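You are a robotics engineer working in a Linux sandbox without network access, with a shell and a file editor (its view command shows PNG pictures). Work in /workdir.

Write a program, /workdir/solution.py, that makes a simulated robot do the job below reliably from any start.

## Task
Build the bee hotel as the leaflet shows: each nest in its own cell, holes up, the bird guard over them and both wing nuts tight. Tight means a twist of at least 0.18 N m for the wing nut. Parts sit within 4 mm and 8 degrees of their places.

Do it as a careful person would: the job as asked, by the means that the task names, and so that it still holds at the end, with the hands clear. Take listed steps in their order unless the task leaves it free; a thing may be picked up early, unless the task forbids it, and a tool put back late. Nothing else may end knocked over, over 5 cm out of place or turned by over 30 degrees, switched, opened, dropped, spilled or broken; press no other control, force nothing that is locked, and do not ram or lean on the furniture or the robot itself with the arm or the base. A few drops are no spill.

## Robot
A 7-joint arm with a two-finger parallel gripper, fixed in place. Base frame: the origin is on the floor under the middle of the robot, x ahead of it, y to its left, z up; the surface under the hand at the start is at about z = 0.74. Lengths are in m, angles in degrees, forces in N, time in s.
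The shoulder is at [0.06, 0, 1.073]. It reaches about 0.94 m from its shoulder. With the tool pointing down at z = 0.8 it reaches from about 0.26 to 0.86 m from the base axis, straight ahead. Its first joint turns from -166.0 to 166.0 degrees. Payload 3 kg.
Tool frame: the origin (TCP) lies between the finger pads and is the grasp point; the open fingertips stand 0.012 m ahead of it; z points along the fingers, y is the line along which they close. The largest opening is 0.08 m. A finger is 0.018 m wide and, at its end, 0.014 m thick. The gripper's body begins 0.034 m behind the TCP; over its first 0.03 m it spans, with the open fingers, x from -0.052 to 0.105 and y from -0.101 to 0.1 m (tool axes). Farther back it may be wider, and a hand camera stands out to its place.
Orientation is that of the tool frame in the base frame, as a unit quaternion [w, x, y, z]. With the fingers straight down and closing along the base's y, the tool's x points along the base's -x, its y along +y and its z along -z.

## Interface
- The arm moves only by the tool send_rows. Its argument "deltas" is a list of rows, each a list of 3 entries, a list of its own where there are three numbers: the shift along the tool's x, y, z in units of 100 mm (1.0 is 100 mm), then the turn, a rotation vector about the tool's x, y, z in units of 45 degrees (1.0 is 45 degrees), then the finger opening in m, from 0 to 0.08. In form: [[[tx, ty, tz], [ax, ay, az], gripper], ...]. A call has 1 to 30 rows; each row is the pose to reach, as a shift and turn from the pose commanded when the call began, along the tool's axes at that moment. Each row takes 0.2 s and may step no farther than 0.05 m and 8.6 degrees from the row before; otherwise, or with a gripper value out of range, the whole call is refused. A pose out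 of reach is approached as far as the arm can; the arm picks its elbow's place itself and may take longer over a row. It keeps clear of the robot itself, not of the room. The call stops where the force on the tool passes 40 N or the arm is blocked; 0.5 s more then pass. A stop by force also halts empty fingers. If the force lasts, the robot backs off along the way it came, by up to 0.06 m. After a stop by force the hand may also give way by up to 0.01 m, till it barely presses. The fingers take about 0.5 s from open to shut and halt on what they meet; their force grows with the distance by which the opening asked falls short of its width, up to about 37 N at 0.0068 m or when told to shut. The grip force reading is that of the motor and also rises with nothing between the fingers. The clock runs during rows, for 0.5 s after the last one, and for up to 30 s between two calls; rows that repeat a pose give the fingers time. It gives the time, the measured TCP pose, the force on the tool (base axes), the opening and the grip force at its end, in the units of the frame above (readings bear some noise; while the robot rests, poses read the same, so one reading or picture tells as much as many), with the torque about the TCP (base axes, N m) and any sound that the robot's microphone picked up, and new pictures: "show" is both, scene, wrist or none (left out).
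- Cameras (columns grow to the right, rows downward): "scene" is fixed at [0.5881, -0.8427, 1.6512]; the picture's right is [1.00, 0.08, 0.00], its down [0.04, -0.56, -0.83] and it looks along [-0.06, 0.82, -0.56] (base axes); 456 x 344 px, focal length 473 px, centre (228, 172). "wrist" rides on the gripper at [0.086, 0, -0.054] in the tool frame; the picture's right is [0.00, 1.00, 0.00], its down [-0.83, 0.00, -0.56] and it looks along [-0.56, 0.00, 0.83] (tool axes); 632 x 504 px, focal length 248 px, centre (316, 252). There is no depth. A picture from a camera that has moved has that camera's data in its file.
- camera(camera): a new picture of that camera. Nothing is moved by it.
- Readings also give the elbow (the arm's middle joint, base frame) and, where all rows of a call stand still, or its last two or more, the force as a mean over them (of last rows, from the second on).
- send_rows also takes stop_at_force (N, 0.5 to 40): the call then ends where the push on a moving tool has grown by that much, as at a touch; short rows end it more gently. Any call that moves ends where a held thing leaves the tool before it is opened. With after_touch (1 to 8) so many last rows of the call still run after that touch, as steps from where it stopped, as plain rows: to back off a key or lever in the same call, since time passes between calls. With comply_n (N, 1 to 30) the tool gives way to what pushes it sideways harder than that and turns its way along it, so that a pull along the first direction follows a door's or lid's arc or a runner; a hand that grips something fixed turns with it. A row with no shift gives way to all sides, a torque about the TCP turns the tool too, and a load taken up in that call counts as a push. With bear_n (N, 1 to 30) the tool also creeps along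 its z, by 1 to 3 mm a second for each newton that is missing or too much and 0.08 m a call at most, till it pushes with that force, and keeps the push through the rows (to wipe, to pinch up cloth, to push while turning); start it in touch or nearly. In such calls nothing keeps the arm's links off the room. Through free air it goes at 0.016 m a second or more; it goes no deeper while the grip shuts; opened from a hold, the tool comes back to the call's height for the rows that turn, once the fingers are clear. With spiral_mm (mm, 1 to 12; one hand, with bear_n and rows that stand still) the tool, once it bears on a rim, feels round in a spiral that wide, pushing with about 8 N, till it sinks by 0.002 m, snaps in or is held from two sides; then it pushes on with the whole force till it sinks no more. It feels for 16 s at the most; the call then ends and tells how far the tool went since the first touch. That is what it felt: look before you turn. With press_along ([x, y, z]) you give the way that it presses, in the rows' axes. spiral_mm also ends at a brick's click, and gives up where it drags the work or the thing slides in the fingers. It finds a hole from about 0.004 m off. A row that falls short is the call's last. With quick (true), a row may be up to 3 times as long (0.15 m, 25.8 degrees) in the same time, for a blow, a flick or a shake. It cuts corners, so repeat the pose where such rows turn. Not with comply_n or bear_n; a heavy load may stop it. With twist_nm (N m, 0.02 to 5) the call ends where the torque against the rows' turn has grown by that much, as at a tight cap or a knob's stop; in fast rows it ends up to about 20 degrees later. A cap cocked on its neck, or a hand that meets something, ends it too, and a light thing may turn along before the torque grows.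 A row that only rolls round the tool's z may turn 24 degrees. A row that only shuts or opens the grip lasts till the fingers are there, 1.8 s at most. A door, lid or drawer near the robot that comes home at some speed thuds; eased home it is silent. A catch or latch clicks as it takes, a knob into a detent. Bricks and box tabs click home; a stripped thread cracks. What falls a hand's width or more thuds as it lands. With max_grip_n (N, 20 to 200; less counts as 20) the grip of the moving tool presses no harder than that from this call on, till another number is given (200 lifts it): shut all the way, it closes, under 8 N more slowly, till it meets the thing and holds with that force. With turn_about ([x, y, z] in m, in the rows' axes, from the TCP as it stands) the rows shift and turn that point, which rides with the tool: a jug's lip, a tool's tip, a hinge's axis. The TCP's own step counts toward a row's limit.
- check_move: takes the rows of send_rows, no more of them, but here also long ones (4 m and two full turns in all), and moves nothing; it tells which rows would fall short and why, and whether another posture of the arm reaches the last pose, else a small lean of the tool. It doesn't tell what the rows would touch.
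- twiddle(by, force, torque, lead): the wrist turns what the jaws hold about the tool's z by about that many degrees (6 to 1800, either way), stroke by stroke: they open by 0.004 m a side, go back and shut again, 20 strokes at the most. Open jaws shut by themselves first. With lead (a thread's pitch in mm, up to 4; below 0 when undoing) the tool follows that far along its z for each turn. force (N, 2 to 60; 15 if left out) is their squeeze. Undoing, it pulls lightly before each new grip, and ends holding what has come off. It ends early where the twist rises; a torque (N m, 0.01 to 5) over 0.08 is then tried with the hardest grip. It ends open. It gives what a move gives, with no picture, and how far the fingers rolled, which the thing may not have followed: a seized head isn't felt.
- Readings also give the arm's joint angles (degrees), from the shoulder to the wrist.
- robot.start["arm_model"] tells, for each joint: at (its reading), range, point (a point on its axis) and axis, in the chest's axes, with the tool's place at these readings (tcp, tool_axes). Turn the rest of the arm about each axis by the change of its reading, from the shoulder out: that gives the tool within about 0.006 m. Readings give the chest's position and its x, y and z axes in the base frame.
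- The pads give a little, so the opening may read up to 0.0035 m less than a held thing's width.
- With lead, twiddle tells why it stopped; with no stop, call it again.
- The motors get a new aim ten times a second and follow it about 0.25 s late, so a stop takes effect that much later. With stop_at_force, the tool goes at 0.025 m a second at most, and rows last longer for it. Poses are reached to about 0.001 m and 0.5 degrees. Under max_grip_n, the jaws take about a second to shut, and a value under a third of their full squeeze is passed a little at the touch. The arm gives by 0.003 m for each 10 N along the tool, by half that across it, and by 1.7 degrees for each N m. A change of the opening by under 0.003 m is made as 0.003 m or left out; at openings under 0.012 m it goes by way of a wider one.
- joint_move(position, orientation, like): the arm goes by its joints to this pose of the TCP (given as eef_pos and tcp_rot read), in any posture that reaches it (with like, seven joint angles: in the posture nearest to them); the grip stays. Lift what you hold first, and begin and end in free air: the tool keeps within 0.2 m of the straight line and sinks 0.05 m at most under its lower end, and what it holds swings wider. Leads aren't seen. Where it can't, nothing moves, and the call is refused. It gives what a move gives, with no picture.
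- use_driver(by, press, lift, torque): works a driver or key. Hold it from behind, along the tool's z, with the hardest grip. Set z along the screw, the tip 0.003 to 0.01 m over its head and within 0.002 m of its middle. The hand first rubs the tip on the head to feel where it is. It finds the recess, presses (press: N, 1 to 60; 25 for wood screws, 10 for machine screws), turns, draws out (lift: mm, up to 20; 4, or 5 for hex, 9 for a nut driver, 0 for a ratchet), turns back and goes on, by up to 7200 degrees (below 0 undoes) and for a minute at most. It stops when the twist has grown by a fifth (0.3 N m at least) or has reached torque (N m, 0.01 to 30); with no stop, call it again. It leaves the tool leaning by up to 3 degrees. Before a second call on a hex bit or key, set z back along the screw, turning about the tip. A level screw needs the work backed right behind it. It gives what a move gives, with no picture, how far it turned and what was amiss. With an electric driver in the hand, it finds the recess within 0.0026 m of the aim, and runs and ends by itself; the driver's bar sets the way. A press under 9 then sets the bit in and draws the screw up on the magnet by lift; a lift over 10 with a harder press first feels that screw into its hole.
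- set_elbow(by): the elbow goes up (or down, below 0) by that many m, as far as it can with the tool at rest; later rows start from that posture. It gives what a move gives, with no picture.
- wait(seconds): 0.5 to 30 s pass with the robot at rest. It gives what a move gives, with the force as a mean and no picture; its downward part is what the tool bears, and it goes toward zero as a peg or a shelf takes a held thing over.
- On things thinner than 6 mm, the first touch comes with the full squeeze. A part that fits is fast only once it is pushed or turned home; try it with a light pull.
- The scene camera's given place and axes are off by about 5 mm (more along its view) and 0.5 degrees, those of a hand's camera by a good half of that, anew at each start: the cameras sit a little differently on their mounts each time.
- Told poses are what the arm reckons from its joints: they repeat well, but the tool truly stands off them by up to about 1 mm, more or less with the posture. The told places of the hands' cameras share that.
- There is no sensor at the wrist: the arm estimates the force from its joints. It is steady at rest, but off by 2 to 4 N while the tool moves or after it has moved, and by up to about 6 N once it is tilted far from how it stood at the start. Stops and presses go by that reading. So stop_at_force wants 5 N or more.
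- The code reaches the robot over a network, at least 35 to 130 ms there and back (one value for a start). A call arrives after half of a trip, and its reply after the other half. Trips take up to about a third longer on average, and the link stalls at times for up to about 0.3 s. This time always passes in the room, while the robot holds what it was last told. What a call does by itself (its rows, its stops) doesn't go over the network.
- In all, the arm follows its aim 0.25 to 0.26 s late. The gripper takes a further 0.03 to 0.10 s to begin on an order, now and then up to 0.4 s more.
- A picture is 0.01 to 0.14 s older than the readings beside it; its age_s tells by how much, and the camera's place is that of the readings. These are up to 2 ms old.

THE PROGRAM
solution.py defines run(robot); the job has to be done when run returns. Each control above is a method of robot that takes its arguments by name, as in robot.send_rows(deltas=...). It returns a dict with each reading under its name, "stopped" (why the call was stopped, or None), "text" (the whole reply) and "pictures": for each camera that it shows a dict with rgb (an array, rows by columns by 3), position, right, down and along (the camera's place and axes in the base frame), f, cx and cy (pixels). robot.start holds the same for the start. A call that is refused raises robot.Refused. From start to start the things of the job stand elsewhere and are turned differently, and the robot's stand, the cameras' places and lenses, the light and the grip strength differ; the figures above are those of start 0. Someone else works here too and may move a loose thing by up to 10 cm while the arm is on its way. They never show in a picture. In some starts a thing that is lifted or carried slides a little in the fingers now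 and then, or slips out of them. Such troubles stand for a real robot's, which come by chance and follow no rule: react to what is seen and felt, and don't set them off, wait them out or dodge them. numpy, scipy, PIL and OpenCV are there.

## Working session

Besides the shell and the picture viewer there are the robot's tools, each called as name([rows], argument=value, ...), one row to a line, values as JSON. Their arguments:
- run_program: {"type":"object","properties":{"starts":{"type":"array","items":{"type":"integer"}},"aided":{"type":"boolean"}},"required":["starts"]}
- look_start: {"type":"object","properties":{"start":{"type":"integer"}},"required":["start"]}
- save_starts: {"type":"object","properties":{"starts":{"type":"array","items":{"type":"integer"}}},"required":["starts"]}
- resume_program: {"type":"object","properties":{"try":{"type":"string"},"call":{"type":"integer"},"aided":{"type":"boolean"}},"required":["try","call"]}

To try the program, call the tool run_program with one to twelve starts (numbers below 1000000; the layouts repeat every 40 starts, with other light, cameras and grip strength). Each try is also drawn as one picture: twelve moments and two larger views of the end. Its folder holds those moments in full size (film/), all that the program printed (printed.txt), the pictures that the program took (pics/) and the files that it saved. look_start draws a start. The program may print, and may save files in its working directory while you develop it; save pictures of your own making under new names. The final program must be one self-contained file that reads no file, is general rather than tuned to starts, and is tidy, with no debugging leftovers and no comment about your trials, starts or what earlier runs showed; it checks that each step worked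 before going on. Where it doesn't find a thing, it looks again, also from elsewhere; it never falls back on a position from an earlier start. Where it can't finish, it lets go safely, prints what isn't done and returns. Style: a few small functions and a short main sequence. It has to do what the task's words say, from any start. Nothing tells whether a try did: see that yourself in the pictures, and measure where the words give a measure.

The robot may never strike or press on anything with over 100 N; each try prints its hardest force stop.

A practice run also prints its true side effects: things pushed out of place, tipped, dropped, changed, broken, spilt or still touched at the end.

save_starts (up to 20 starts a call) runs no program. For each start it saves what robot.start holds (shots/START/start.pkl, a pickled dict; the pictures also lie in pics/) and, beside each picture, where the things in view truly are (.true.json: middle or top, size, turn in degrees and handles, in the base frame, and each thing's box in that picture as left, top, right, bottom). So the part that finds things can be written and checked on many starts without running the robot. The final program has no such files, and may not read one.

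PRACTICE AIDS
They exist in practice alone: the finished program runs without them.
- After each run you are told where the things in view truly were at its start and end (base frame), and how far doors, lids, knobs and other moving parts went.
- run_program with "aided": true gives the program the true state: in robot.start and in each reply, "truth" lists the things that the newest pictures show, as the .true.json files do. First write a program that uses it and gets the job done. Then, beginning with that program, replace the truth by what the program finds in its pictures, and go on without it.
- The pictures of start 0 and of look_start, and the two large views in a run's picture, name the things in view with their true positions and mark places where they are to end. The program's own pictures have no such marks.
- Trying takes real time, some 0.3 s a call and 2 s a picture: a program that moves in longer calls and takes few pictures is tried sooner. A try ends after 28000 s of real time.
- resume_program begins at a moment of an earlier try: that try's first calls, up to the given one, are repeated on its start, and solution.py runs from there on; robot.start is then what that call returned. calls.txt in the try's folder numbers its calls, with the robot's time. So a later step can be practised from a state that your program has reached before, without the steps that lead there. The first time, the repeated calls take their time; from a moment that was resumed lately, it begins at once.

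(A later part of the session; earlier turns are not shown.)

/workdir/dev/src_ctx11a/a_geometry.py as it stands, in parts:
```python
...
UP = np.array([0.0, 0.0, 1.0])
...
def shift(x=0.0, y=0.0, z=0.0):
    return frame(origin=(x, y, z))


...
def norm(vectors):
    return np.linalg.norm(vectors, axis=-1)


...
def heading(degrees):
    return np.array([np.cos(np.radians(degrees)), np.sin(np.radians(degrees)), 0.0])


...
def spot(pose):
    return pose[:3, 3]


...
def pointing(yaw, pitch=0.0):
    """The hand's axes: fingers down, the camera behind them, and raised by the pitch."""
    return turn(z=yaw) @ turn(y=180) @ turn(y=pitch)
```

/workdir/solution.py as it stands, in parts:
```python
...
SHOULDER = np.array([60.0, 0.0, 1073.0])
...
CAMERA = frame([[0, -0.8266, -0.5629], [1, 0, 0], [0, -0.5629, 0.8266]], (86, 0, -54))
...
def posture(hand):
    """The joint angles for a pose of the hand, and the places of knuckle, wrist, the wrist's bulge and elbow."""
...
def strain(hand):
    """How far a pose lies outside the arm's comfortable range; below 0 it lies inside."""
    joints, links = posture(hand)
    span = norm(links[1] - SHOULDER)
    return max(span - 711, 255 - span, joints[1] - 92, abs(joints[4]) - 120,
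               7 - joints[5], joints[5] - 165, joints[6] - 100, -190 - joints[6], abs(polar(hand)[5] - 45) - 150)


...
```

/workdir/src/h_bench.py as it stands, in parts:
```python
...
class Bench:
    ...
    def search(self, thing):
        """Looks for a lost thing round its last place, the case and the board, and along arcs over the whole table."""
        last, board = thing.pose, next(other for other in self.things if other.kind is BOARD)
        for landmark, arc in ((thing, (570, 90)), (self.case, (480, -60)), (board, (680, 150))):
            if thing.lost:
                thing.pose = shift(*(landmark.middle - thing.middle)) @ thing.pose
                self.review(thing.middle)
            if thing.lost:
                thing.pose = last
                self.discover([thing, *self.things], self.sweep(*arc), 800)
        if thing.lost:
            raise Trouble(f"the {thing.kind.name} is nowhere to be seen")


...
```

```bash
cd /workdir; cat src/b_arm.py; cat dev/build.sh
```

```text
# ---------------------------------------------------------------- the arm

SHOULDER = np.array([60.0, 0.0, 1073.0])
UPPER_ARM, FOREARM = 326.6, 392.8
CAMERA = frame([[0, -0.8266, -0.5629], [1, 0, 0], [0, -0.5629, 0.8266]], (86, 0, -54))
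OPEN = 80.0


class Trouble(Exception):
    """A step did not go as planned."""


def posture(hand):
    """The joint angles for a pose of the hand, and the places of knuckle, wrist, the wrist's bulge and elbow."""
    fingers = hand[:3, 2]
    knuckle = spot(hand) - 207 * fingers - SHOULDER
    fore = unit(knuckle * [1, 1, 0])
    for _ in range(6):
        across = unit(fore - (fore @ fingers) * fingers)
        wrist = knuckle - 88 * across
        out, rise = unit(wrist * [1, 1, 0]), np.arcsin(wrist[2] / norm(wrist))
        span = np.clip(norm(wrist), 150, UPPER_ARM + FOREARM - 0.5)
        upper = rise + np.arccos((UPPER_ARM**2 + span**2 - FOREARM**2) / (2 * UPPER_ARM * span))
        lower = rise - np.arccos((FOREARM**2 + span**2 - UPPER_ARM**2) / (2 * FOREARM * span)) - 0.211
        fore = out * np.cos(lower) + [0, 0, np.sin(lower)]
    hinge = unit(cross(fore, fingers))
    joints = [bearing(out), 75.4 - np.degrees(upper), 0.0, np.degrees(upper - lower) + 14.6,
              angle_about(fore, cross(UP, out), hinge), angle_between(fore, fingers),
              wrap(angle_about(fingers, -across, hand[:3, 0]), -225)]
    elbow = UPPER_ARM * (out * np.cos(upper) + UP * np.sin(upper))
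    return np.array(joints), np.array([knuckle, wrist, wrist + 65 * hinge, elbow]) + SHOULDER


def strain(hand):
    """How far a pose lies outside the arm's comfortable range; below 0 it lies inside."""
    joints, links = posture(hand)
    span = norm(links[1] - SHOULDER)
    return max(span - 711, 255 - span, joints[1] - 92, abs(joints[4]) - 120,
               7 - joints[5], joints[5] - 165, joints[6] - 100, -190 - joints[6], abs(polar(hand)[5] - 45) - 150)


def lean(hand):
    return angle_between(hand[:3, 2], -UP)


def polar(hand):
    """Radius, azimuth and height of the hand about the shoulder, its two leans and its spin."""
    reach = spot(hand) - SHOULDER
    local = turn(z=-bearing(reach)) @ hand
    leans = unit(cross(local[:3, 2], UP)) * lean(hand)
    spin = wrap(bearing(-(turn(*-leans) @ local)[:3, 0]), -135)
    return np.array([norm(reach[:2]), bearing(reach), hand[2, 3], *leans[:2], spin])


def from_polar(radius, azimuth, height, lean_x, lean_y, spin):
    return standing(*SHOULDER[:2], height, azimuth) @ shift(radius) @ turn(lean_x, lean_y) @ pointing(spin)


def route(start, goal, stride=40.0):
    """Poses that swing round the shoulder to the goal and keep the wrist within its range."""
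    a, b = polar(start), polar(goal)
    change = b - a
    way = norm([change[0], np.radians(change[1]) * max(a[0], b[0]), change[2]])
    swing = abs(change[1] + change[5]) + norm(change[3:5]) + abs(change[1]) * max(norm(a[3:5]), norm(b[3:5])) / 57
    count = int(max(way / stride, swing / 8, -change[2] / 14)) + 1
    return [from_polar(*(a + change * (k + 1) / count)) for k in range(count)]


def camera_pose(picture):
    axes = Rotation.from_matrix(np.c_[picture["right"], picture["down"], picture["along"]])
    return frame(axes.as_matrix(), 1000 * np.asarray(picture["position"]))


class Arm:
    """Sends rows and keeps track of the hand's pose, its opening and its camera's mount."""

    def __init__(self, robot):
        self.robot, self.mount, self.aim = robot, CAMERA, OPEN
        self.note(robot.start)
        told = camera_pose(robot.start["pictures"]["wrist"]) @ inverse(CAMERA)
        self.bias = shift(*(spot(self.pose) - spot(told)))

    def note(self, reply, goal=None):
        axes = Rotation.from_quat(np.roll(reply["tcp_rot"], -1)).as_matrix()
        self.reply, self.gap = reply, 1000 * reply["opening"]
        arrived = goal is not None and not reply["stopped"] and "out of reach" not in reply["text"]
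        self.pose = goal if arrived else frame(axes, 1000 * np.asarray(reply["eef_pos"]))
        return arrived

    def send(self, poses, **options):
        """Runs through the poses; tells whether the last one was reached."""
        for first in range(0, len(poses), 22):
            batch = poses[first:first + 22]
            steps = [six_of(inverse(self.pose) @ pose) for pose in batch]
            rows = [[list(step[:3] / 100), list(step[3:] / 45), self.aim / 1000] for step in steps]
            if not self.note(self.robot.send_rows(deltas=rows, **options), batch[-1]):
                if "left the tool" in self.reply["text"]:
                    raise Trouble("a part slipped out of the fingers")
                return False
        return True

    def go(self, *goals):
        """Moves through free air and comes to rest."""
        poses = [self.pose]
        for goal in goals:
            if abs(goal - poses[-1]).max() > 1e-3:
                poses += route(poses[-1], goal) + [goal]
        if not self.send(poses[1:] + poses[-1:]):
            raise Trouble(f"the arm did not arrive ({self.reply['stopped'] or 'out of reach'})")

    def unwind(self, goal):
        """Goes to a pose by the joints, into the posture that the routes are planned for."""
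        quaternion, joints = np.roll(Rotation.from_matrix(goal[:3, :3]).as_quat(), 1), posture(goal)[0]
        self.note(self.robot.joint_move(position=list(spot(goal) / 1000), orientation=list(quaternion), like=list(joints)))

    def raise_elbow(self):
        """Lifts an elbow that has sagged to one side back to where the plans reckon with it."""
        sag = posture(self.pose)[1][-1, 2] - 1000 * self.reply["elbow"][2]
        if sag > 12:
            self.note(self.robot.set_elbow(by=sag / 1000), self.pose)

    def feel(self, goal, force=8.0, stride=5.0):
        """Moves slowly; tells whether the goal was reached without a touch."""
        return self.send(route(self.pose, goal, stride), stop_at_force=force)

    def roll(self, degrees, sink=0.0, stride=12.0, **options):
        """Turns about the fingers' axis; tells whether the whole turn was made."""
        whole, shares = np.array([0, 0, sink, 0, 0, degrees]), np.linspace(0, 1, 2 + int(abs(degrees) / stride))
        return self.send([self.pose @ nudge(share * whole) for share in (*shares[1:], 1)], **options)

    def twist_at_rest(self):
        self.note(self.robot.wait(seconds=0.6), self.pose)
        return self.reply["wrist_torque"][2]

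    def grip(self, opening):
        self.aim = min(opening, OPEN)
        self.send([self.pose] * 2)

    def look(self):
        picture = self.robot.camera(camera="wrist")["pictures"]["wrist"]
        self.pose = self.bias @ camera_pose(picture) @ inverse(CAMERA)
        return View(picture, self)


#!/bin/bash
# usage: dev/build.sh file...   (default: the clean build of all of src)
cd /workdir
if [ $# -eq 0 ]; then cat src/*.py | grep -v LOGF | python -c "
import sys,re
s=sys.stdin.read()
s=re.sub(r'\n+# -----',r'\n\n\n# -----',s).rstrip()+'\n'
sys.stdout.write(s)" > solution.py; else cat "$@" > solution.py; fi
python -m py_compile solution.py && wc -l solution.py
```

```bash
cd /workdir; cat src/i_handle.py src/j_main.py
```

```text
# ---------------------------------------------------------------- handling

TIGHT, THREAD, NUT_DOWN = 0.3, 1.0, 136.5
MOTTLED = 0.17


def lift_clear(obstacles, shape, pose, room):
    """The least height to raise a shape by, so that it has the given room there and above."""
    return next((by + 3 for by in range(150, 0, -3) if obstacles.room(shape, raised(pose, by)) < room), 3)


def shut_on(arm, thing, width):
    arm.grip(0)
    if abs(arm.gap + 1 - width) > 3.5:
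        thing.lost = thing.seat is None
        raise Trouble(f"the fingers missed the {thing.kind.name}")


def take(bench, thing, reach, grasp, width):
    """Looks closely at a thing and shuts the fingers on it; fingers that come askew square it up."""
    arm, top = bench.arm, thing.skin[:, 2].max()
    arm.aim = OPEN
    far = bench.look_at(np.r_[thing.middle[:2], top], 240 if thing.kind in (GUARD, LONG) else 190, [polar(thing.pose @ reach)[5]])
    bench.expect(thing, far)
    above = max(top + 22 - lowest(fingers_shape(0), thing.pose @ reach),
                lift_clear(Obstacles(bench.besides(thing)), hand_shape(OPEN), thing.pose @ reach, 15))
    bench.travel(raised(thing.pose @ reach, above))
    near = [bench.look()]
    bench.expect(thing, near)
    bench.refit(thing, near + far, 2)
    hand = thing.pose @ reach
    arm.aim = min(width + max(12, 42 * abs(hand[2, 1])), OPEN)
    arm.go(raised(hand, above - 8))
    if not arm.feel(hand) and arm.pose[2, 3] > hand[2, 3] + 3.5:
        raise Trouble(f"the fingers met something at the {thing.kind.name}")
    if thing.kind is NUT and thing.fallen:
        arm.feel(raised(hand, -2))
    shut_on(arm, thing, width)
    thing.pose = hand @ inverse(grasp)


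def pick(bench, thing, reach, grasp, width):
    thing.tries += (thing.pose @ reach,)
    take(bench, thing, reach, grasp, width)
    bench.held, bench.grasp = thing, grasp
    clear = lift_clear(Obstacles(bench.besides(thing)), thing.shape, thing.pose, 8)
    bench.arm.go(raised(bench.arm.pose, 30 + min(50, clear)))


def check_grasp(bench, view):
    """Measures how the held thing sits between the fingers; tells whether the view shows it."""
    held, slacks = bench.held, ((1, 0.5, 1, 0.7, 0.7, 0.7), (5, 0.6, 7, 1.5, 8, 1.5), (18, 0.6, 10, 1.5, 14, 1.5))
    pose, share = tightest_fit(held.shape, held.pose, [view], slacks, bench.besides(held), view.hand)
    if share > 0.4:
        held.pose, bench.grasp = pose, inverse(pose) @ view.hand
    return share > 0.4


def line_up(bench, goal_of, on_case):
    """Brings the held thing just over its goal, by the camera; gives its pose at the goal and the release height."""
    held = bench.held
    for attempt in range(6):
        obstacles = Obstacles(bench.besides(held))
        way = setting(held.kind, bench.grasp, bench.arm.gap + 1, goal_of(), obstacles, bench.arm.pose if attempt else None, 5)
        if not way:
            raise Trouble(f"the {held.kind.name} can't be set down from this grasp")
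        _, pose, rise = way
        above = lift_clear(obstacles, held.shape, pose, 5) + (15 if attempt == 0 else 0)
        hand = raised(pose @ bench.grasp, max(above, rise))
        miss = max(apart(bench.arm.pose, hand), *abs(six_of(inverse(bench.arm.pose) @ hand)[3:]))
        if attempt > 1 and miss < 0.3 * (attempt + 1):
            bench.arm.go(hand)
            return pose, rise
        (bench.arm.go if attempt else bench.travel)(hand)
        view = bench.look()
        if not check_grasp(bench, view) and on_case:
            raise Trouble(f"the {held.kind.name} does not sit in the fingers as it should")
        if on_case:
            bench.expect(bench.case, [view])
    raise Trouble(f"the {held.kind.name} does not line up")


def let_go(bench):
    arm = bench.arm
    arm.grip(arm.gap + 8)
    bench.held = None
    arm.go(raised(arm.pose, 75))


def screw(arm, press):
    """Turns the held nut down as far as the wrist goes; tells whether it got there without a rise of the twist."""
    degrees = polar(arm.pose)[5] + 85
    return arm.roll(degrees, degrees / 360 * THREAD + press, twist_nm=0.35)


def start_thread(arm):
    """Presses the held nut on its stud and gives it a first turn; gives that turn."""
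    arm.feel(raised(arm.pose, -7))
    before = bearing(arm.pose[:3, 0])
    screw(arm, 1)
    return turn(z=bearing(arm.pose[:3, 0]) - before)


def put(bench, goal_of, on_case):
    """Lowers the held thing to its goal and lets go. Where it is blocked, tries a little to the sides,
    first along the camera's line of sight, where its place in the fingers is least sure."""
    arm, held = bench.arm, bench.held
    for ahead, sideways in ((0, 0), (0, 0), (1.3, 0), (-1.3, 0), (2.6, 0), (-2.6, 0), (0, 1), (0, -1)):
        across = unit(arm.pose[:3, 1] * [1, 1, 0])
        aside = shift(*(ahead * cross(UP, across) + sideways * across))
        pose, rise = line_up(bench, lambda: aside @ goal_of(), on_case)
        start, end, pose = arm.pose, raised(pose @ bench.grasp, rise), inverse(aside) @ pose
        threading = on_case and held.kind is NUT
        if arm.feel(end) or arm.pose[2, 3] < end[2, 3] + (1.5 if threading else 4.5):
            held.pose = pose @ start_thread(arm) if threading else pose
            return let_go(bench)
        arm.go(start)
    raise Trouble(f"the {held.kind.name} does not go in")


def put_down(bench):
    """Lays the held thing on a free place, however it sits in the fingers."""
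    arm, held = bench.arm, bench.held
    for leaning, place in product((1, 0.5, 0), free_places(held, bench.besides(held), bench.table)):
        *leans, spin = polar(arm.pose)[3:]
        hand = from_polar(*polar(place)[:2], TABLE + 230, *np.multiply(leaning, leans), np.clip(spin, -75, 165))
        with suppress(Trouble):
            bench.travel(shift(*(spot(place) - apply(hand @ inverse(bench.grasp), held.shape.middle))[:2]) @ hand)
            break
    arm.feel(raised(arm.pose, TABLE + 3 - lowest(hand_shape(0), arm.pose)))
    held.pose, held.lost = arm.pose @ inverse(bench.grasp), True
    let_go(bench)


def sits_in(thing, goal):
    off = thing.middle - apply(goal, thing.shape.middle)
    tilts = [norm(six_of(inverse(goal @ twin) @ thing.pose)[3:5]) for twin in thing.kind.twins]
    return norm(off[:2]) < 3.5 and -9 < off[2] < 5 and min(tilts) < 9


def confirm(bench, thing):
    """Checks on a fresh picture that a thing is where it was put."""
    slacks = (1, 1, 6, 1, 1, 2), (4, 4, 6, 1, 1, 2)
    pose, share = tightest_fit(thing.shape, thing.pose, [bench.look()], slacks, bench.besides(thing))
    if share < 0.8 * thing.kind.least_share or not sits_in(Thing(thing.kind, pose), thing.pose):
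        raise Trouble(f"the {thing.kind.name} is not where it was put")


def mottle(views, pose, others):
    """How speckled the top of a lying nest looks; for a hidden top, a value between plain and holed."""
    view = max(views, key=lambda view: unit(spot(view.camera) - spot(pose)) @ pose[:3, 2])
    face = apply(pose, [(x, y, 90) for x, y in product(range(-18, 19), repeat=2) if np.hypot(x, y) < 21])
    face = face[view.shows(face, others)]
    if len(face) < 500 or unit(spot(view.camera) - face[0]) @ pose[:3, 2] < 0.3:
        return MOTTLED
    pairs = [face + step * unit(cross(UP, pose[:3, 2])) for step in (-1.5, 1.5)]
    left, right = sample(view.tint, view.pixels(apply(inverse(view.camera), pairs)))[..., 0]
    return (left - right).std()


def find_holes(bench, nest):
    """Looks at both ends of a fallen nest and takes the more mottled one for that with the holes."""
    ends, views = [nest.pose, nest.pose @ flipped(90)], []
    for end in ends:
        target = apply(end, (0, 0, 170))
        views += bench.look_at(target, 150, [wrap(bearing(-end[:3, 2]) - bearing(target - SHOULDER), -135)])
    if views:
        nest.pose = max(ends, key=lambda end: mottle(views, end, bench.besides(nest)))
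        bench.refit(nest, views)


def set_aside(bench, thing):
    """Moves a thing to a free place within easy reach; tells whether the hand can get at it."""
    if thing.kind in NESTS and thing.fallen:
        find_holes(bench, thing)
    way, goal = plan_aside(thing, bench.besides(thing), bench.table) or (None, None)
    if way:
        pick(bench, thing, *way)
        put(bench, lambda: goal, False)
        if thing.kind is NUT and goal[2, 2] > 0.5:
            thing.pose, thing.lost = standing(*thing.middle[:2], TABLE, 0), True
    return bool(way)


def drag_free(bench, thing):
    """Presses the shut fingers on a thing and drags it along; tells whether there is a way to."""
    arm, way = bench.arm, plan_drag(thing, bench.besides(thing), bench.table)
    if way:
        hand, pull = way
        arm.grip(0)
        bench.travel(raised(hand, 8))
        arm.feel(raised(hand, -8), 6, 2)
        pressed = raised(arm.pose, -3)
        arm.send([pressed, *route(pressed, shift(*pull) @ pressed, 5)], stop_at_force=25)
        thing.pose, thing.lost = shift(*(spot(arm.pose) - spot(hand))[:2]) @ thing.pose, True
        arm.go(raised(arm.pose, 100))
        arm.aim = OPEN
    return bool(way)


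def make_way(bench, thing):
    """Moves a thing that can't be built in from where it is, or else a loose part that is in the hand's way."""
    tall = [other for other in bench.besides(thing) if other.kind in (*NESTS, LONG, SHORT, SPACER) and other.seat is None]
    tall.sort(key=lambda other: other.shape.gaps(apply(inverse(other.pose), [thing.middle]))[0])
    return set_aside(bench, thing) or any(
        plan_aside(thing, bench.besides(thing, *tall[:count + 1]), bench.table) and set_aside(bench, other)
        for count, other in enumerate(tall[:4])) or drag_free(bench, thing)


def build_in(bench, kind, seat):
    """Makes one move toward having a thing of the kind in the seat; gives that thing once it is there."""
    fitting = [thing for thing in bench.things if thing.kind is kind]
    loose = [thing for thing in fitting if thing.seat is None]
    for thing in [bench.case, *loose]:
        bench.search(thing)
    done = next((thing for thing in fitting if (sits_in(thing, bench.case.pose @ seat) if thing in loose
                                                else apart(thing.seat, seat) < 10)), None)
    for thing in loose:
        ready = not done and not bench.held and (kind in (SPACER, GUARD) or not thing.fallen)
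        planned = ready and plan(thing, [bench.case.pose @ seat], bench.besides(thing))
        if planned:
            pick(bench, thing, *planned[0])
    if bench.held:
        done = bench.held
        put(bench, lambda: bench.case.pose @ seat, True)
        confirm(bench, done)
    if done:
        done.seat = inverse(bench.case.pose) @ done.pose
    elif not any(make_way(bench, thing) for thing in loose):
        bench.doubt(loose)
        raise Trouble(f"the hand can't get at the {kind.name}")
    return done


def tighten(bench, nut):
    """Turns a nut down by half turns until the twist that it bears is measured to be tight. The twist is
    the change of the torque as the fingers let go, which the joints' friction doesn't enter."""
    arm, twist, (grasp, width) = bench.arm, 0.0, NUT.grasps[0]
    twin = min(NUT.twins, key=lambda twin: abs(polar(nut.pose @ twin @ grasp)[5] - 85))
    take(bench, nut, twin @ grasp, grasp, width)
    for stroke in range(30):
        if twist > TIGHT / 2 or not screw(arm, 1 if stroke == 0 else 0):
            arm.roll(8 if twist > TIGHT / 2 else 4, stride=3)
            held = arm.twist_at_rest()
            arm.grip(26)
            twist = held - arm.twist_at_rest()
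        nut.pose = arm.pose @ inverse(grasp)
        nut.seat = inverse(bench.case.pose) @ nut.pose
        if twist > TIGHT or nut.seat[2, 3] < NUT_DOWN - 3:
            break
        if polar(arm.pose)[5] < -30:
            arm.grip(50)
            arm.roll(-180, stride=23)
        shut_on(arm, nut, width)
    let_go(bench)
    if twist < TIGHT or nut.seat[2, 3] > NUT_DOWN + 4:
        raise Trouble("a wing nut is not tight")
    return True


def screw_on(bench, seat):
    nut = build_in(bench, NUT, seat)
    return nut and tighten(bench, nut)


def free_hand(bench):
    """Gets the hand empty and clear after a trouble."""
    arm, held, twisted = bench.arm, bench.held, "out of reach" in bench.arm.reply["text"]
    if held:
        arm.grip(0)
    if held and arm.gap < 2.5:
        held.pose, held.lost, bench.held = arm.pose @ inverse(bench.grasp), True, None
    if not bench.held:
        arm.grip(arm.gap + 8)
    arm.send(route(arm.pose, raised(arm.pose, np.clip(TABLE + 200 - arm.pose[2, 3], 0, 130)), 20))
    if twisted or "out of reach" in arm.reply["text"]:
        arm.unwind(from_polar(540, np.clip(polar(arm.pose)[1], -95, 95), 1120, 0, 0, 45))
    if bench.held:
        put_down(bench)


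def recover(bench):
    """Frees the hand and looks anew at the things round it; a held thing is kept while the case is sought."""
    place = spot(bench.arm.pose)
    if not (bench.held and bench.case.lost):
        free_hand(bench)
        bench.arm.aim = OPEN
        if bench.table is not None:
            bench.review(place)


def persist(bench, step, *details):
    """Repeats a step until it tells that it is done, and recovers from its troubles unless one keeps coming back."""
    troubles, shaken = [], False
    for _ in range(30):
        try:
            if shaken:
                recover(bench)
            shaken = False
            if step(bench, *details):
                return
        except (Trouble, bench.arm.robot.Refused) as error:
            troubles, shaken = [*troubles, str(error)], True
            if troubles.count(troubles[-1]) > 7:
                break
    raise Trouble(troubles[-1] if troubles else "the parts are in each other's way")


# ---------------------------------------------------------------- the job

STUDS = (-61, 61)
STEPS = [(LONG, shift(0, 0, 12.5)), (SHORT, standing(-29, 0, 12.5, 90)), (SHORT, standing(29, 0, 12.5, 90)),
         *((SPACER, shift(0, y, 82.5)) for y in STUDS),
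         (LOG, shift(0, 93.5, 12.5)), (REED, shift(0, 29, 12.5)), (PALE, shift(-58, 29, 12.5)), (RED, shift(58, 29, 12.5)),
         (BROWN, shift(0, -29, 12.5)), (GREY, shift(-58, -29, 12.5)), (REED, shift(58, -29, 12.5)),
         (GUARD, shift(0, 0, 120.5))]
KINDS = [CASE, LEAFLET, LONG, SHORT, SHORT, BOARD, GUARD, LOG, PALE, RED, GREY, BROWN, REED, REED, NUT, NUT, SPACER, SPACER]


def give_up(bench, trouble):
    with suppress(Trouble, bench.arm.robot.Refused):
        free_hand(bench)
    left = [thing.kind.name for thing in bench.things if thing.kind.grasps and thing.seat is None]
    print(f"Not finished: {trouble}. Not built in: {', '.join(left) or 'nothing'}.")


def run(robot):
    bench = Bench(robot, KINDS)
    try:
        persist(bench, survey)
        for kind, seat in STEPS:
            persist(bench, build_in, kind, seat)
        for y in STUDS:
            persist(bench, screw_on, shift(0, y, 142))
        print("The bee hotel is built and both wing nuts are tight.")
    except Trouble as trouble:
        give_up(bench, trouble)
```

```bash
cd /workdir; ls runs | tail; grep -n "out of reach" runs/055_start99/calls.txt | head; sed -n 375,400p runs/055_start99/calls.txt | cut -c1-220
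```

```text
054_start7
054_start93
055_start133
055_start173
055_start93
055_start95
055_start96
055_start97
055_start98
055_start99
375 608.5 s camera
376 616.7 s send_rows
377 616.8 s camera
378 620.2 s send_rows
379 620.2 s camera
380 623.6 s send_rows
381 623.7 s camera
382 634.4 s send_rows
383 634.5 s camera
384 636.5 s send_rows
385 636.5 s camera
386 638.5 s send_rows
387 638.5 s camera
388 640.5 s send_rows
389 640.6 s camera
390 642.3 s send_rows
391 643.3 s send_rows
392 644.0 s send_rows
393 647.9 s joint_move
394 651.7 s send_rows
395 651.8 s camera
396 655.3 s send_rows
397 655.3 s camera
398 658.7 s send_rows
399 658.8 s camera
400 663.7 s send_rows
```

```bash
cd /workdir; dev/build.sh; cat > /tmp/arcs.py <<'E'
exec(open('/workdir/solution.py').read())
np.set_printoptions(precision=0,suppress=True,linewidth=150)
for radius,spin in ((570,90),(480,-60),(680,150),(540,-60),(540,0),(500,0),(520,30),(480,0),(480,45),(480,135)):
    az=0
    axes, eye = pointing(az + spin, 19), SHOULDER + radius * heading(az) + 52 * UP
    h=shift(*(eye - spot(axes @ CAMERA))) @ axes
    j,l=posture(h)
    print(radius,spin,'tcp',spot(h),'joints',j,'strain',round(strain(h)),'span',round(norm(l[1]-SHOULDER)), 'cam dir', np.round((h@CAMERA)[:3,2]*100))
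E
python /tmp/arcs.py; grep -n "def pointing" -A8 src/a_geometry.py; sed -n 340,395p runs/055_start99/calls.txt | tr '\n' ';'; cat runs/055_start99/printed.txt | tail -5
```

```text
1658 solution.py
570 90 tcp [ 630.   64. 1046.] joints [ 12.   8.   0. 112. -21.  65. -69.] strain -58 span 530 cam dir [  0.  26. -96.]
480 -60 tcp [ 572.  -55. 1046.] joints [-11.   3.   0. 117.  15.  73.  43.] strain -51 span 509 cam dir [ 13. -23. -96.]
680 150 tcp [ 685.   32. 1046.] joints [   5.    8.    0.  117.  -17.   40. -134.] strain -33 span 509 cam dir [-23.  13. -96.]
540 -60 tcp [ 632.  -55. 1046.] joints [-10.  13.   0. 104.  15.  76.  45.] strain -51 span 563 cam dir [ 13. -23. -96.]
540 0 tcp [ 664.    0. 1046.] joints [ 0. 23.  0. 88.  0. 88.  0.] strain -69 span 620 cam dir [ 26.   0. -96.]
500 0 tcp [ 624.    0. 1046.] joints [ 0. 16.  0. 99.  0. 84.  0.] strain -76 span 582 cam dir [ 26.   0. -96.]
520 30 tcp [ 635.   32. 1046.] joints [  6.  17.   0.  98.  -8.  83. -22.] strain -75 span 586 cam dir [ 23.  13. -96.]
480 0 tcp [ 604.    0. 1046.] joints [  0.  12.   0. 104.   0.  83.   0.] strain -76 span 564 cam dir [ 26.   0. -96.]
480 45 tcp [ 585.   45. 1046.] joints [  9.   7.   0. 112. -11.  77. -32.] strain -70 span 532 cam dir [ 19.  19. -96.]
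480 135 tcp [ 495.   45. 1046.] joints [  10.  -22.    0.  149.  -22.   44. -110.] strain -37 span 351 cam dir [-19.  19. -96.]
96:def pointing(yaw, pitch=0.0):
97-    """The hand's axes: fingers down, the camera behind them, and raised by the pitch."""
98-    return turn(z=yaw) @ turn(y=180) @ turn(y=pitch)
99-
100-
340 551.9 s camera;341 553.7 s send_rows;342 553.7 s camera;343 555.5 s send_rows;344 555.6 s camera;345 557.4 s send_rows;346 557.4 s camera;347 559.2 s send_rows;348 559.3 s camera;349 561.0 s send_rows;350 561.1 s camera;351 562.9 s send_rows;352 562.9 s camera;353 571.4 s send_rows;354 571.5 s camera;355 574.9 s send_rows;356 575.0 s camera;357 578.4 s send_rows;358 578.4 s camera;359 591.9 s send_rows;360 595.6 s send_rows;361 595.7 s camera;362 597.5 s send_rows;363 597.5 s camera;364 599.3 s send_rows;365 599.3 s camera;366 601.1 s send_rows;367 601.2 s camera;368 603.0 s send_rows;369 603.0 s camera;370 604.8 s send_rows;371 604.8 s camera;372 606.6 s send_rows;373 606.6 s camera;374 608.4 s send_rows;375 608.5 s camera;376 616.7 s send_rows;377 616.8 s camera;378 620.2 s send_rows;379 620.2 s camera;380 623.6 s send_rows;381 623.7 s camera;382 634.4 s send_rows;383 634.5 s camera;384 636.5 s send_rows;385 636.5 s camera;386 638.5 s send_rows;387 638.5 s camera;388 640.5 s send_rows;389 640.6 s camera;390 642.3 s send_rows;391 643.3 s send_rows;392 644.0 s send_rows;393 647.9 s joint_move;394 651.7 s send_rows;395 651.8 s camera;solution.py:859: RuntimeWarning: divide by zero encountered in divide
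  pixels, along = view.pixels(seen).astype(int), tangents - seen * tangents[..., 2:] / seen[..., 2:]
solution.py:859: RuntimeWarning: invalid value encountered in divide
  pixels, along = view.pixels(seen).astype(int), tangents - seen * tangents[..., 2:] / seen[..., 2:]
Not finished: the arm did not arrive (out of reach). Not built in: bird guard, reed bundle, wing nut, wing nut.
```

```bash
cd /workdir; sed -i 's/(self.case, (480, -60))/(self.case, (560, -60))/' src/h_bench.py; dev/build.sh; cp -r src dev/src_ctx12a; python -m pyflakes solution.py 2>/dev/null
```

```text
1658 solution.py
```

run_program(starts=[100,101,102,103,104,105])

```text
start 100: the program ran to its end; ended at 763 s after 416 calls; force stops 0; side effects: none; picture: runs/056_start100/film.png
truly, at the start (base frame, m): bee hotel case middle [0.567, 0.142, 0.814], turned -89.0 degrees; long divider middle [0.524, -0.096, 0.79], turned -85.0 degrees; short divider middle [0.46, -0.073, 0.79], turned -85.0 degrees; spacer middle [0.405, -0.305, 0.759], turned -120.0 degrees; short divider middle [0.402, -0.079, 0.79], turned -85.0 degrees; spacer middle [0.566, -0.263, 0.759], turned -58.0 degrees; pale nest block middle [0.346, 0.504, 0.785], turned -145.0 degrees; reed bundle middle [0.369, 0.628, 0.785], turned -165.0 degrees; red nest block middle [0.377, 0.188, 0.785], turned 119.0 degrees; grey nest block middle [0.579, 0.575, 0.785], turned -70.0 degrees; brown nest block middle [0.571, 0.432, 0.785], turned 169.0 degrees; reed bundle middle [0.462, 0.539, 0.785], turned -76.0 degrees; nest log middle [0.443, 0.371, 0.785], turned -130.0 degrees; bird guard middle [0.716, -0.217, 0.748], turned -71.0 degrees; wing nut middle [0.473, -0.229, 0.772], turned -85.0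 degrees; wing nut middle [0.416, -0.234, 0.772], turned -85.0 degrees
truly, at the end (base frame, m): bee hotel case middle [0.566, 0.143, 0.814], turned -88.0 degrees; long divider middle [0.53, 0.142, 0.788], turned -88.0 degrees; short divider middle [0.53, 0.171, 0.788], turned -178.0 degrees; spacer middle [0.469, 0.14, 0.842], turned -55.0 degrees; short divider middle [0.531, 0.113, 0.788], turned -178.0 degrees; spacer middle [0.591, 0.144, 0.842], turned -9.0 degrees; pale nest block middle [0.558, 0.201, 0.798], turned -179.0 degrees; reed bundle middle [0.56, 0.141, 0.798], turned -119.0 degrees; red nest block middle [0.561, 0.084, 0.798], turned 92.0 degrees; grey nest block middle [0.5, 0.198, 0.798], turned -89.0 degrees; brown nest block middle [0.501, 0.142, 0.798], turned 91.0 degrees; reed bundle middle [0.502, 0.083, 0.798], turned -118.0 degrees; nest log middle [0.622, 0.144, 0.798], turned 166.0 degrees; bird guard middle [0.531, 0.142, 0.869], turned -89.0 degrees; wing nut middle [0.591, 0.144, 0.888], turned -112.0 degrees; wing nut middle [0.469, 0.14, 0.888], turned -117.0 degrees
The bee hotel is built and both wing nuts are tight.

start 101: the simulator could not run this start; take another

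start 102: the simulator could not run this start; take another

start 103: the simulator could not run this start; take another

start 104: the program ran to its end; ended at 761 s after 446 calls; force stops 0; side effects: none; picture: runs/056_start104/film.png
truly, at the start (base frame, m): bee hotel case middle [0.585, 0.079, 0.814], turned 93.0 degrees; long divider middle [0.505, -0.16, 0.79], turned -93.0 degrees; short divider middle [0.444, -0.129, 0.79], turned -93.0 degrees; spacer middle [0.433, -0.355, 0.759], turned -34.0 degrees; short divider middle [0.386, -0.126, 0.79], turned -93.0 degrees; spacer middle [0.382, 0.036, 0.759], turned -46.0 degrees; pale nest block middle [0.519, 0.272, 0.785], turned -32.0 degrees; reed bundle middle [0.521, 0.618, 0.785], turned -170.0 degrees; red nest block middle [0.587, 0.416, 0.785], turned 17.0 degrees; grey nest block middle [0.637, 0.333, 0.785], turned -42.0 degrees; brown nest block middle [0.396, 0.397, 0.785], turned 145.0 degrees; reed bundle middle [0.356, 0.121, 0.785], turned 6.0 degrees; nest log middle [0.439, 0.493, 0.785], turned -110.0 degrees; bird guard middle [0.663, -0.163, 0.748], turned -76.0 degrees; wing nut middle [0.436, -0.285, 0.772], turned -93.0 degrees; wing nut middle [0.378, -0.282, 0.772], turned -93.0 degrees
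truly, at the end (base frame, m): bee hotel case middle [0.584, 0.078, 0.814], turned 94.0 degrees; long divider middle [0.619, 0.08, 0.788], turned -86.0 degrees; short divider middle [0.618, 0.109, 0.788], turned -176.0 degrees; short divider middle [0.621, 0.052, 0.788], turned -177.0 degrees; spacer middle [0.559, 0.077, 0.842], turned 18.0 degrees; pale nest block middle [0.594, 0.021, 0.798], turned 2.0 degrees; reed bundle middle [0.644, 0.139, 0.798], turned 149.0 degrees; red nest block middle [0.588, 0.136, 0.798], turned 4.0 degrees; grey nest block middle [0.652, 0.024, 0.798], turned 3.0 degrees; brown nest block middle [0.649, 0.083, 0.798], turned -86.0 degrees; reed bundle middle [0.591, 0.079, 0.798], turned -51.0 degrees; nest log middle [0.526, 0.076, 0.798], turned -177.0 degrees; bird guard middle [0.62, 0.081, 0.869], turned -87.0 degrees; wing nut middle [0.558, 0.077, 0.888], turned -128.0 degrees; wing nut middle [0.68, 0.084, 0.888], turned -126.0 degrees; leaflet middle [0.89, 0.057, 0.873], turned -90.0 degrees
The bee hotel is built and both wing nuts are tight.

start 105: the simulator could not run this start; take another
```

```bash
cd /workdir; ls -la runs | tail -8; for s in 101 102 103 105; do ls runs/056_start$s 2>&1 | head; done; free -m; df -h /workdir /tmp | cat; ps aux --sort=-%mem | head -5 | cut -c1-160
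```

```text
drwxr-xr-x   4 agent agent  4096 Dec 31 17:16 055_start98
drwxr-xr-x   4 agent agent  4096 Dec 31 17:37 055_start99
drwxr-xr-x   4 agent agent  4096 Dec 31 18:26 056_start100
drwxr-xr-x   4 agent agent  4096 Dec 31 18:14 056_start101
drwxr-xr-x   4 agent agent  4096 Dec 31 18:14 056_start102
drwxr-xr-x   4 agent agent  4096 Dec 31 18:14 056_start103
drwxr-xr-x   4 agent agent  4096 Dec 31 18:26 056_start104
drwxr-xr-x   4 agent agent  4096 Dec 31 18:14 056_start105
pics
printed.txt
solution.py
pics
printed.txt
solution.py
pics
printed.txt
solution.py
pics
printed.txt
solution.py
               total        used        free      shared  buff/cache   available
Mem:            3984         380        3414          13         445        3604
Swap:              0           0           0
Filesystem      Size  Used Avail Use% Mounted on
/dev/vda        252G   12G   70G  15% /
/dev/vda        252G   12G   70G  15% /
USER       PID %CPU %MEM    VSZ   RSS TTY      STAT START   TIME COMMAND
root         1  0.3  0.3  67944 15752 ?        S<Ll Dec30   6:31 /process_api --firecracker-init --addr 0.0.0.0:2024 --max-ws-buffer-size 32768 --block-local-co
agent     9424  0.0  0.1   7112  4232 ?        R    18:27   0:00 ps aux --sort=-%mem
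agent      450  0.0  0.0   6116  3572 ?        Ss   Dec30   0:01 bash /dev/fd/3
```

View /workdir/runs/056_start104/film.png

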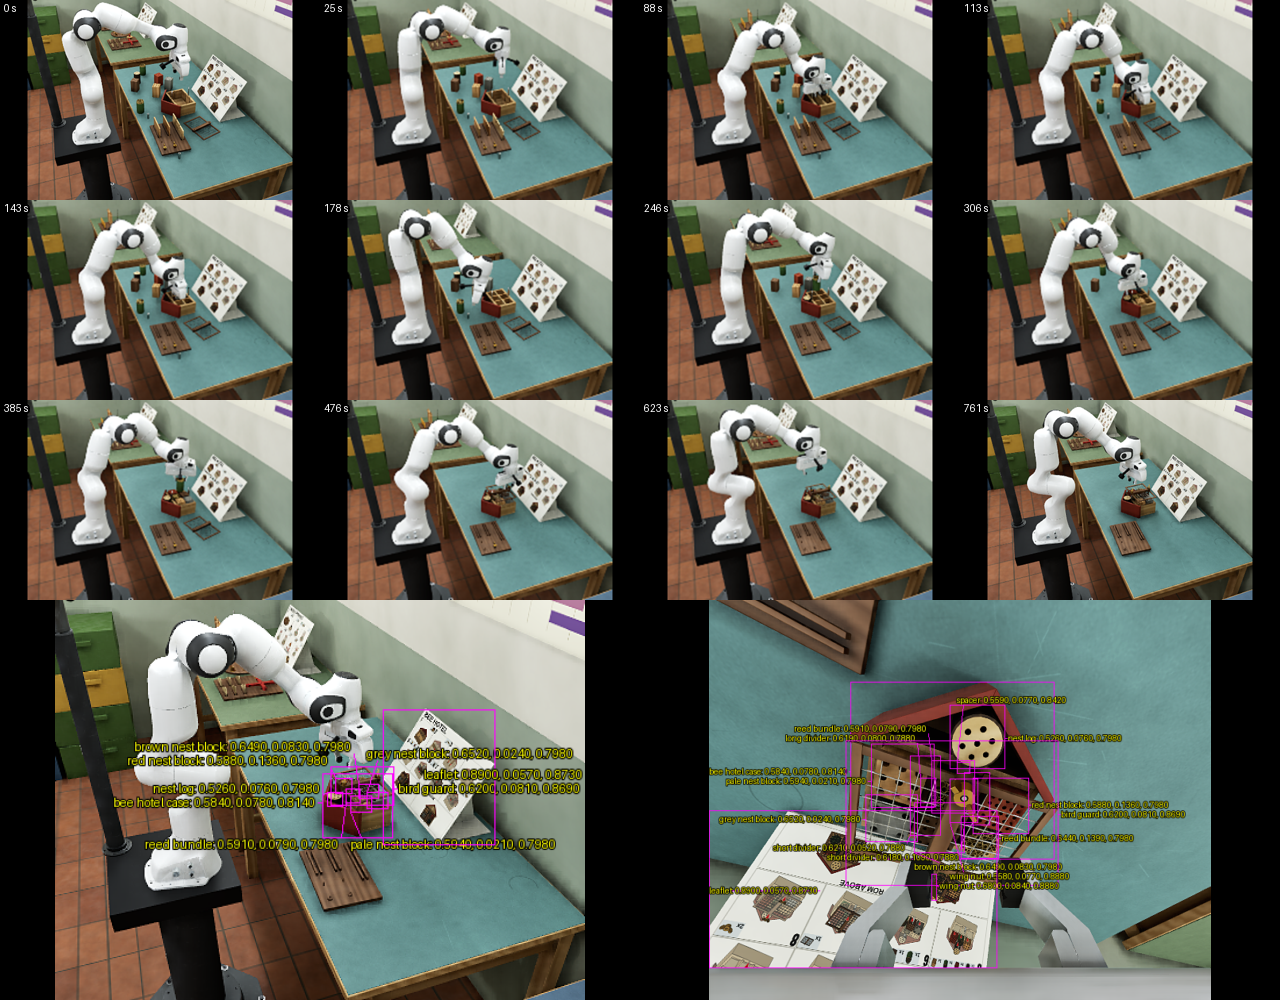

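```bash
cd /workdir; for s in 101 102 103 105; do echo "== $s"; wc -c runs/056_start$s/printed.txt; cat runs/056_start$s/printed.txt | tail -5; ls runs/056_start$s/pics runs/056_start$s/solution.py -la | head -8; done
```

```text
== 101
0 runs/056_start101/printed.txt
-rw-r--r-- 1 agent agent 80108 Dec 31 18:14 runs/056_start101/solution.py

runs/056_start101/pics:
total 86820
drwxr-xr-x 2 agent agent  12288 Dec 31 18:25 .
drwxr-xr-x 4 agent agent   4096 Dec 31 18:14 ..
-rw-r--r-- 1 agent agent    197 Jan  1  1970 000_scene.json
-rw-r--r-- 1 agent agent 266364 Jan  1  1970 000_scene.png
== 102
0 runs/056_start102/printed.txt
-rw-r--r-- 1 agent agent 80108 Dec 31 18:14 runs/056_start102/solution.py

runs/056_start102/pics:
total 73128
drwxr-xr-x 2 agent agent  12288 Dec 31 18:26 .
drwxr-xr-x 4 agent agent   4096 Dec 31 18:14 ..
-rw-r--r-- 1 agent agent    200 Jan  1  1970 000_scene.json
-rw-r--r-- 1 agent agent 291535 Jan  1  1970 000_scene.png
== 103
0 runs/056_start103/printed.txt
-rw-r--r-- 1 agent agent 80108 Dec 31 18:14 runs/056_start103/solution.py

runs/056_start103/pics:
total 100808
drwxr-xr-x 2 agent agent  20480 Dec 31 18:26 .
drwxr-xr-x 4 agent agent   4096 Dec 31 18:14 ..
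-rw-r--r-- 1 agent agent    200 Jan  1  1970 000_scene.json
-rw-r--r-- 1 agent agent 277464 Jan  1  1970 000_scene.png
== 105
0 runs/056_start105/printed.txt
-rw-r--r-- 1 agent agent 80108 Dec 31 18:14 runs/056_start105/solution.py

runs/056_start105/pics:
total 52552
drwxr-xr-x 2 agent agent  12288 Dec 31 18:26 .
drwxr-xr-x 4 agent agent   4096 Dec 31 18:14 ..
-rw-r--r-- 1 agent agent    199 Jan  1  1970 000_scene.json
-rw-r--r-- 1 agent agent 262474 Jan  1  1970 000_scene.png
```

```bash
cd /workdir; for s in 100 101 102 103 104 105; do echo "== $s: $(ls runs/056_start$s/pics/*.png | wc -l) pics, last $(ls runs/056_start$s/pics/*.png | tail -1)  $(stat -c %y runs/056_start$s/pics)"; ls -la runs/056_start$s | tail -n +4; done
python - <<'E'
from PIL import Image
import glob
W=Image.new('RGB',(632*2,504*2))
for k,s in enumerate((101,102,103,105)):
    f=sorted(glob.glob(f'/workdir/runs/056_start{s}/pics/*wrist.png'))[-1]
    W.paste(Image.open(f),(632*(k%2),504*(k//2)))
W.save('/workdir/view/a.png')
E
```

```text
== 100: 93 pics, last runs/056_start100/pics/404_wrist.png  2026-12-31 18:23:44.645694804 +0000
-rw-r--r--   1 agent agent    8694 Jan  1  1970 calls.txt
drwxr-xr-x   2 agent agent    4096 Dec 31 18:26 film
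-rw-r--r--   1 agent agent 1686634 Jan  1  1970 film.png
drwxr-xr-x   2 agent agent   12288 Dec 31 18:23 pics
-rw-r--r--   1 agent agent      53 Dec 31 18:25 printed.txt
-rw-r--r--   1 agent agent   80108 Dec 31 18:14 solution.py
== 101: 166 pics, last runs/056_start101/pics/631_wrist.png  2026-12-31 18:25:46.319068551 +0000
drwxr-xr-x   2 agent agent 36864 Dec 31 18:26 .link
drwxr-xr-x   2 agent agent 12288 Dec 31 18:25 pics
-rw-r--r--   1 agent agent     0 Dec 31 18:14 printed.txt
-rw-r--r--   1 agent agent 80108 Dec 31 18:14 solution.py
== 102: 143 pics, last runs/056_start102/pics/616_wrist.png  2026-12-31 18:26:56.751345983 +0000
drwxr-xr-x   2 agent agent 36864 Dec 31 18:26 .link
drwxr-xr-x   2 agent agent 12288 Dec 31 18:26 pics
-rw-r--r--   1 agent agent     0 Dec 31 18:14 printed.txt
-rw-r--r--   1 agent agent 80108 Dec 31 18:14 solution.py
== 103: 191 pics, last runs/056_start103/pics/522_wrist.png  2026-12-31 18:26:59.435199643 +0000
drwxr-xr-x   2 agent agent 28672 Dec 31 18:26 .link
drwxr-xr-x   2 agent agent 20480 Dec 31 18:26 pics
-rw-r--r--   1 agent agent     0 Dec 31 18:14 printed.txt
-rw-r--r--   1 agent agent 80108 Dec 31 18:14 solution.py
== 104: 99 pics, last runs/056_start104/pics/419_wrist.png  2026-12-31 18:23:44.433813678 +0000
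-rw-r--r--   1 agent agent    9298 Jan  1  1970 calls.txt
drwxr-xr-x   2 agent agent    4096 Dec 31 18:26 film
-rw-r--r--   1 agent agent 1598969 Jan  1  1970 film.png
drwxr-xr-x   2 agent agent   12288 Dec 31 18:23 pics
-rw-r--r--   1 agent agent      53 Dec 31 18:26 printed.txt
-rw-r--r--   1 agent agent   80108 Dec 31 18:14 solution.py
== 105: 132 pics, last runs/056_start105/pics/541_wrist.png  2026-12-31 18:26:59.171703540 +0000
drwxr-xr-x   2 agent agent 32768 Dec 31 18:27 .link
drwxr-xr-x   2 agent agent 12288 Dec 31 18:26 pics
-rw-r--r--   1 agent agent     0 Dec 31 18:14 printed.txt
-rw-r--r--   1 agent agent 80108 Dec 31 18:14 solution.py
```

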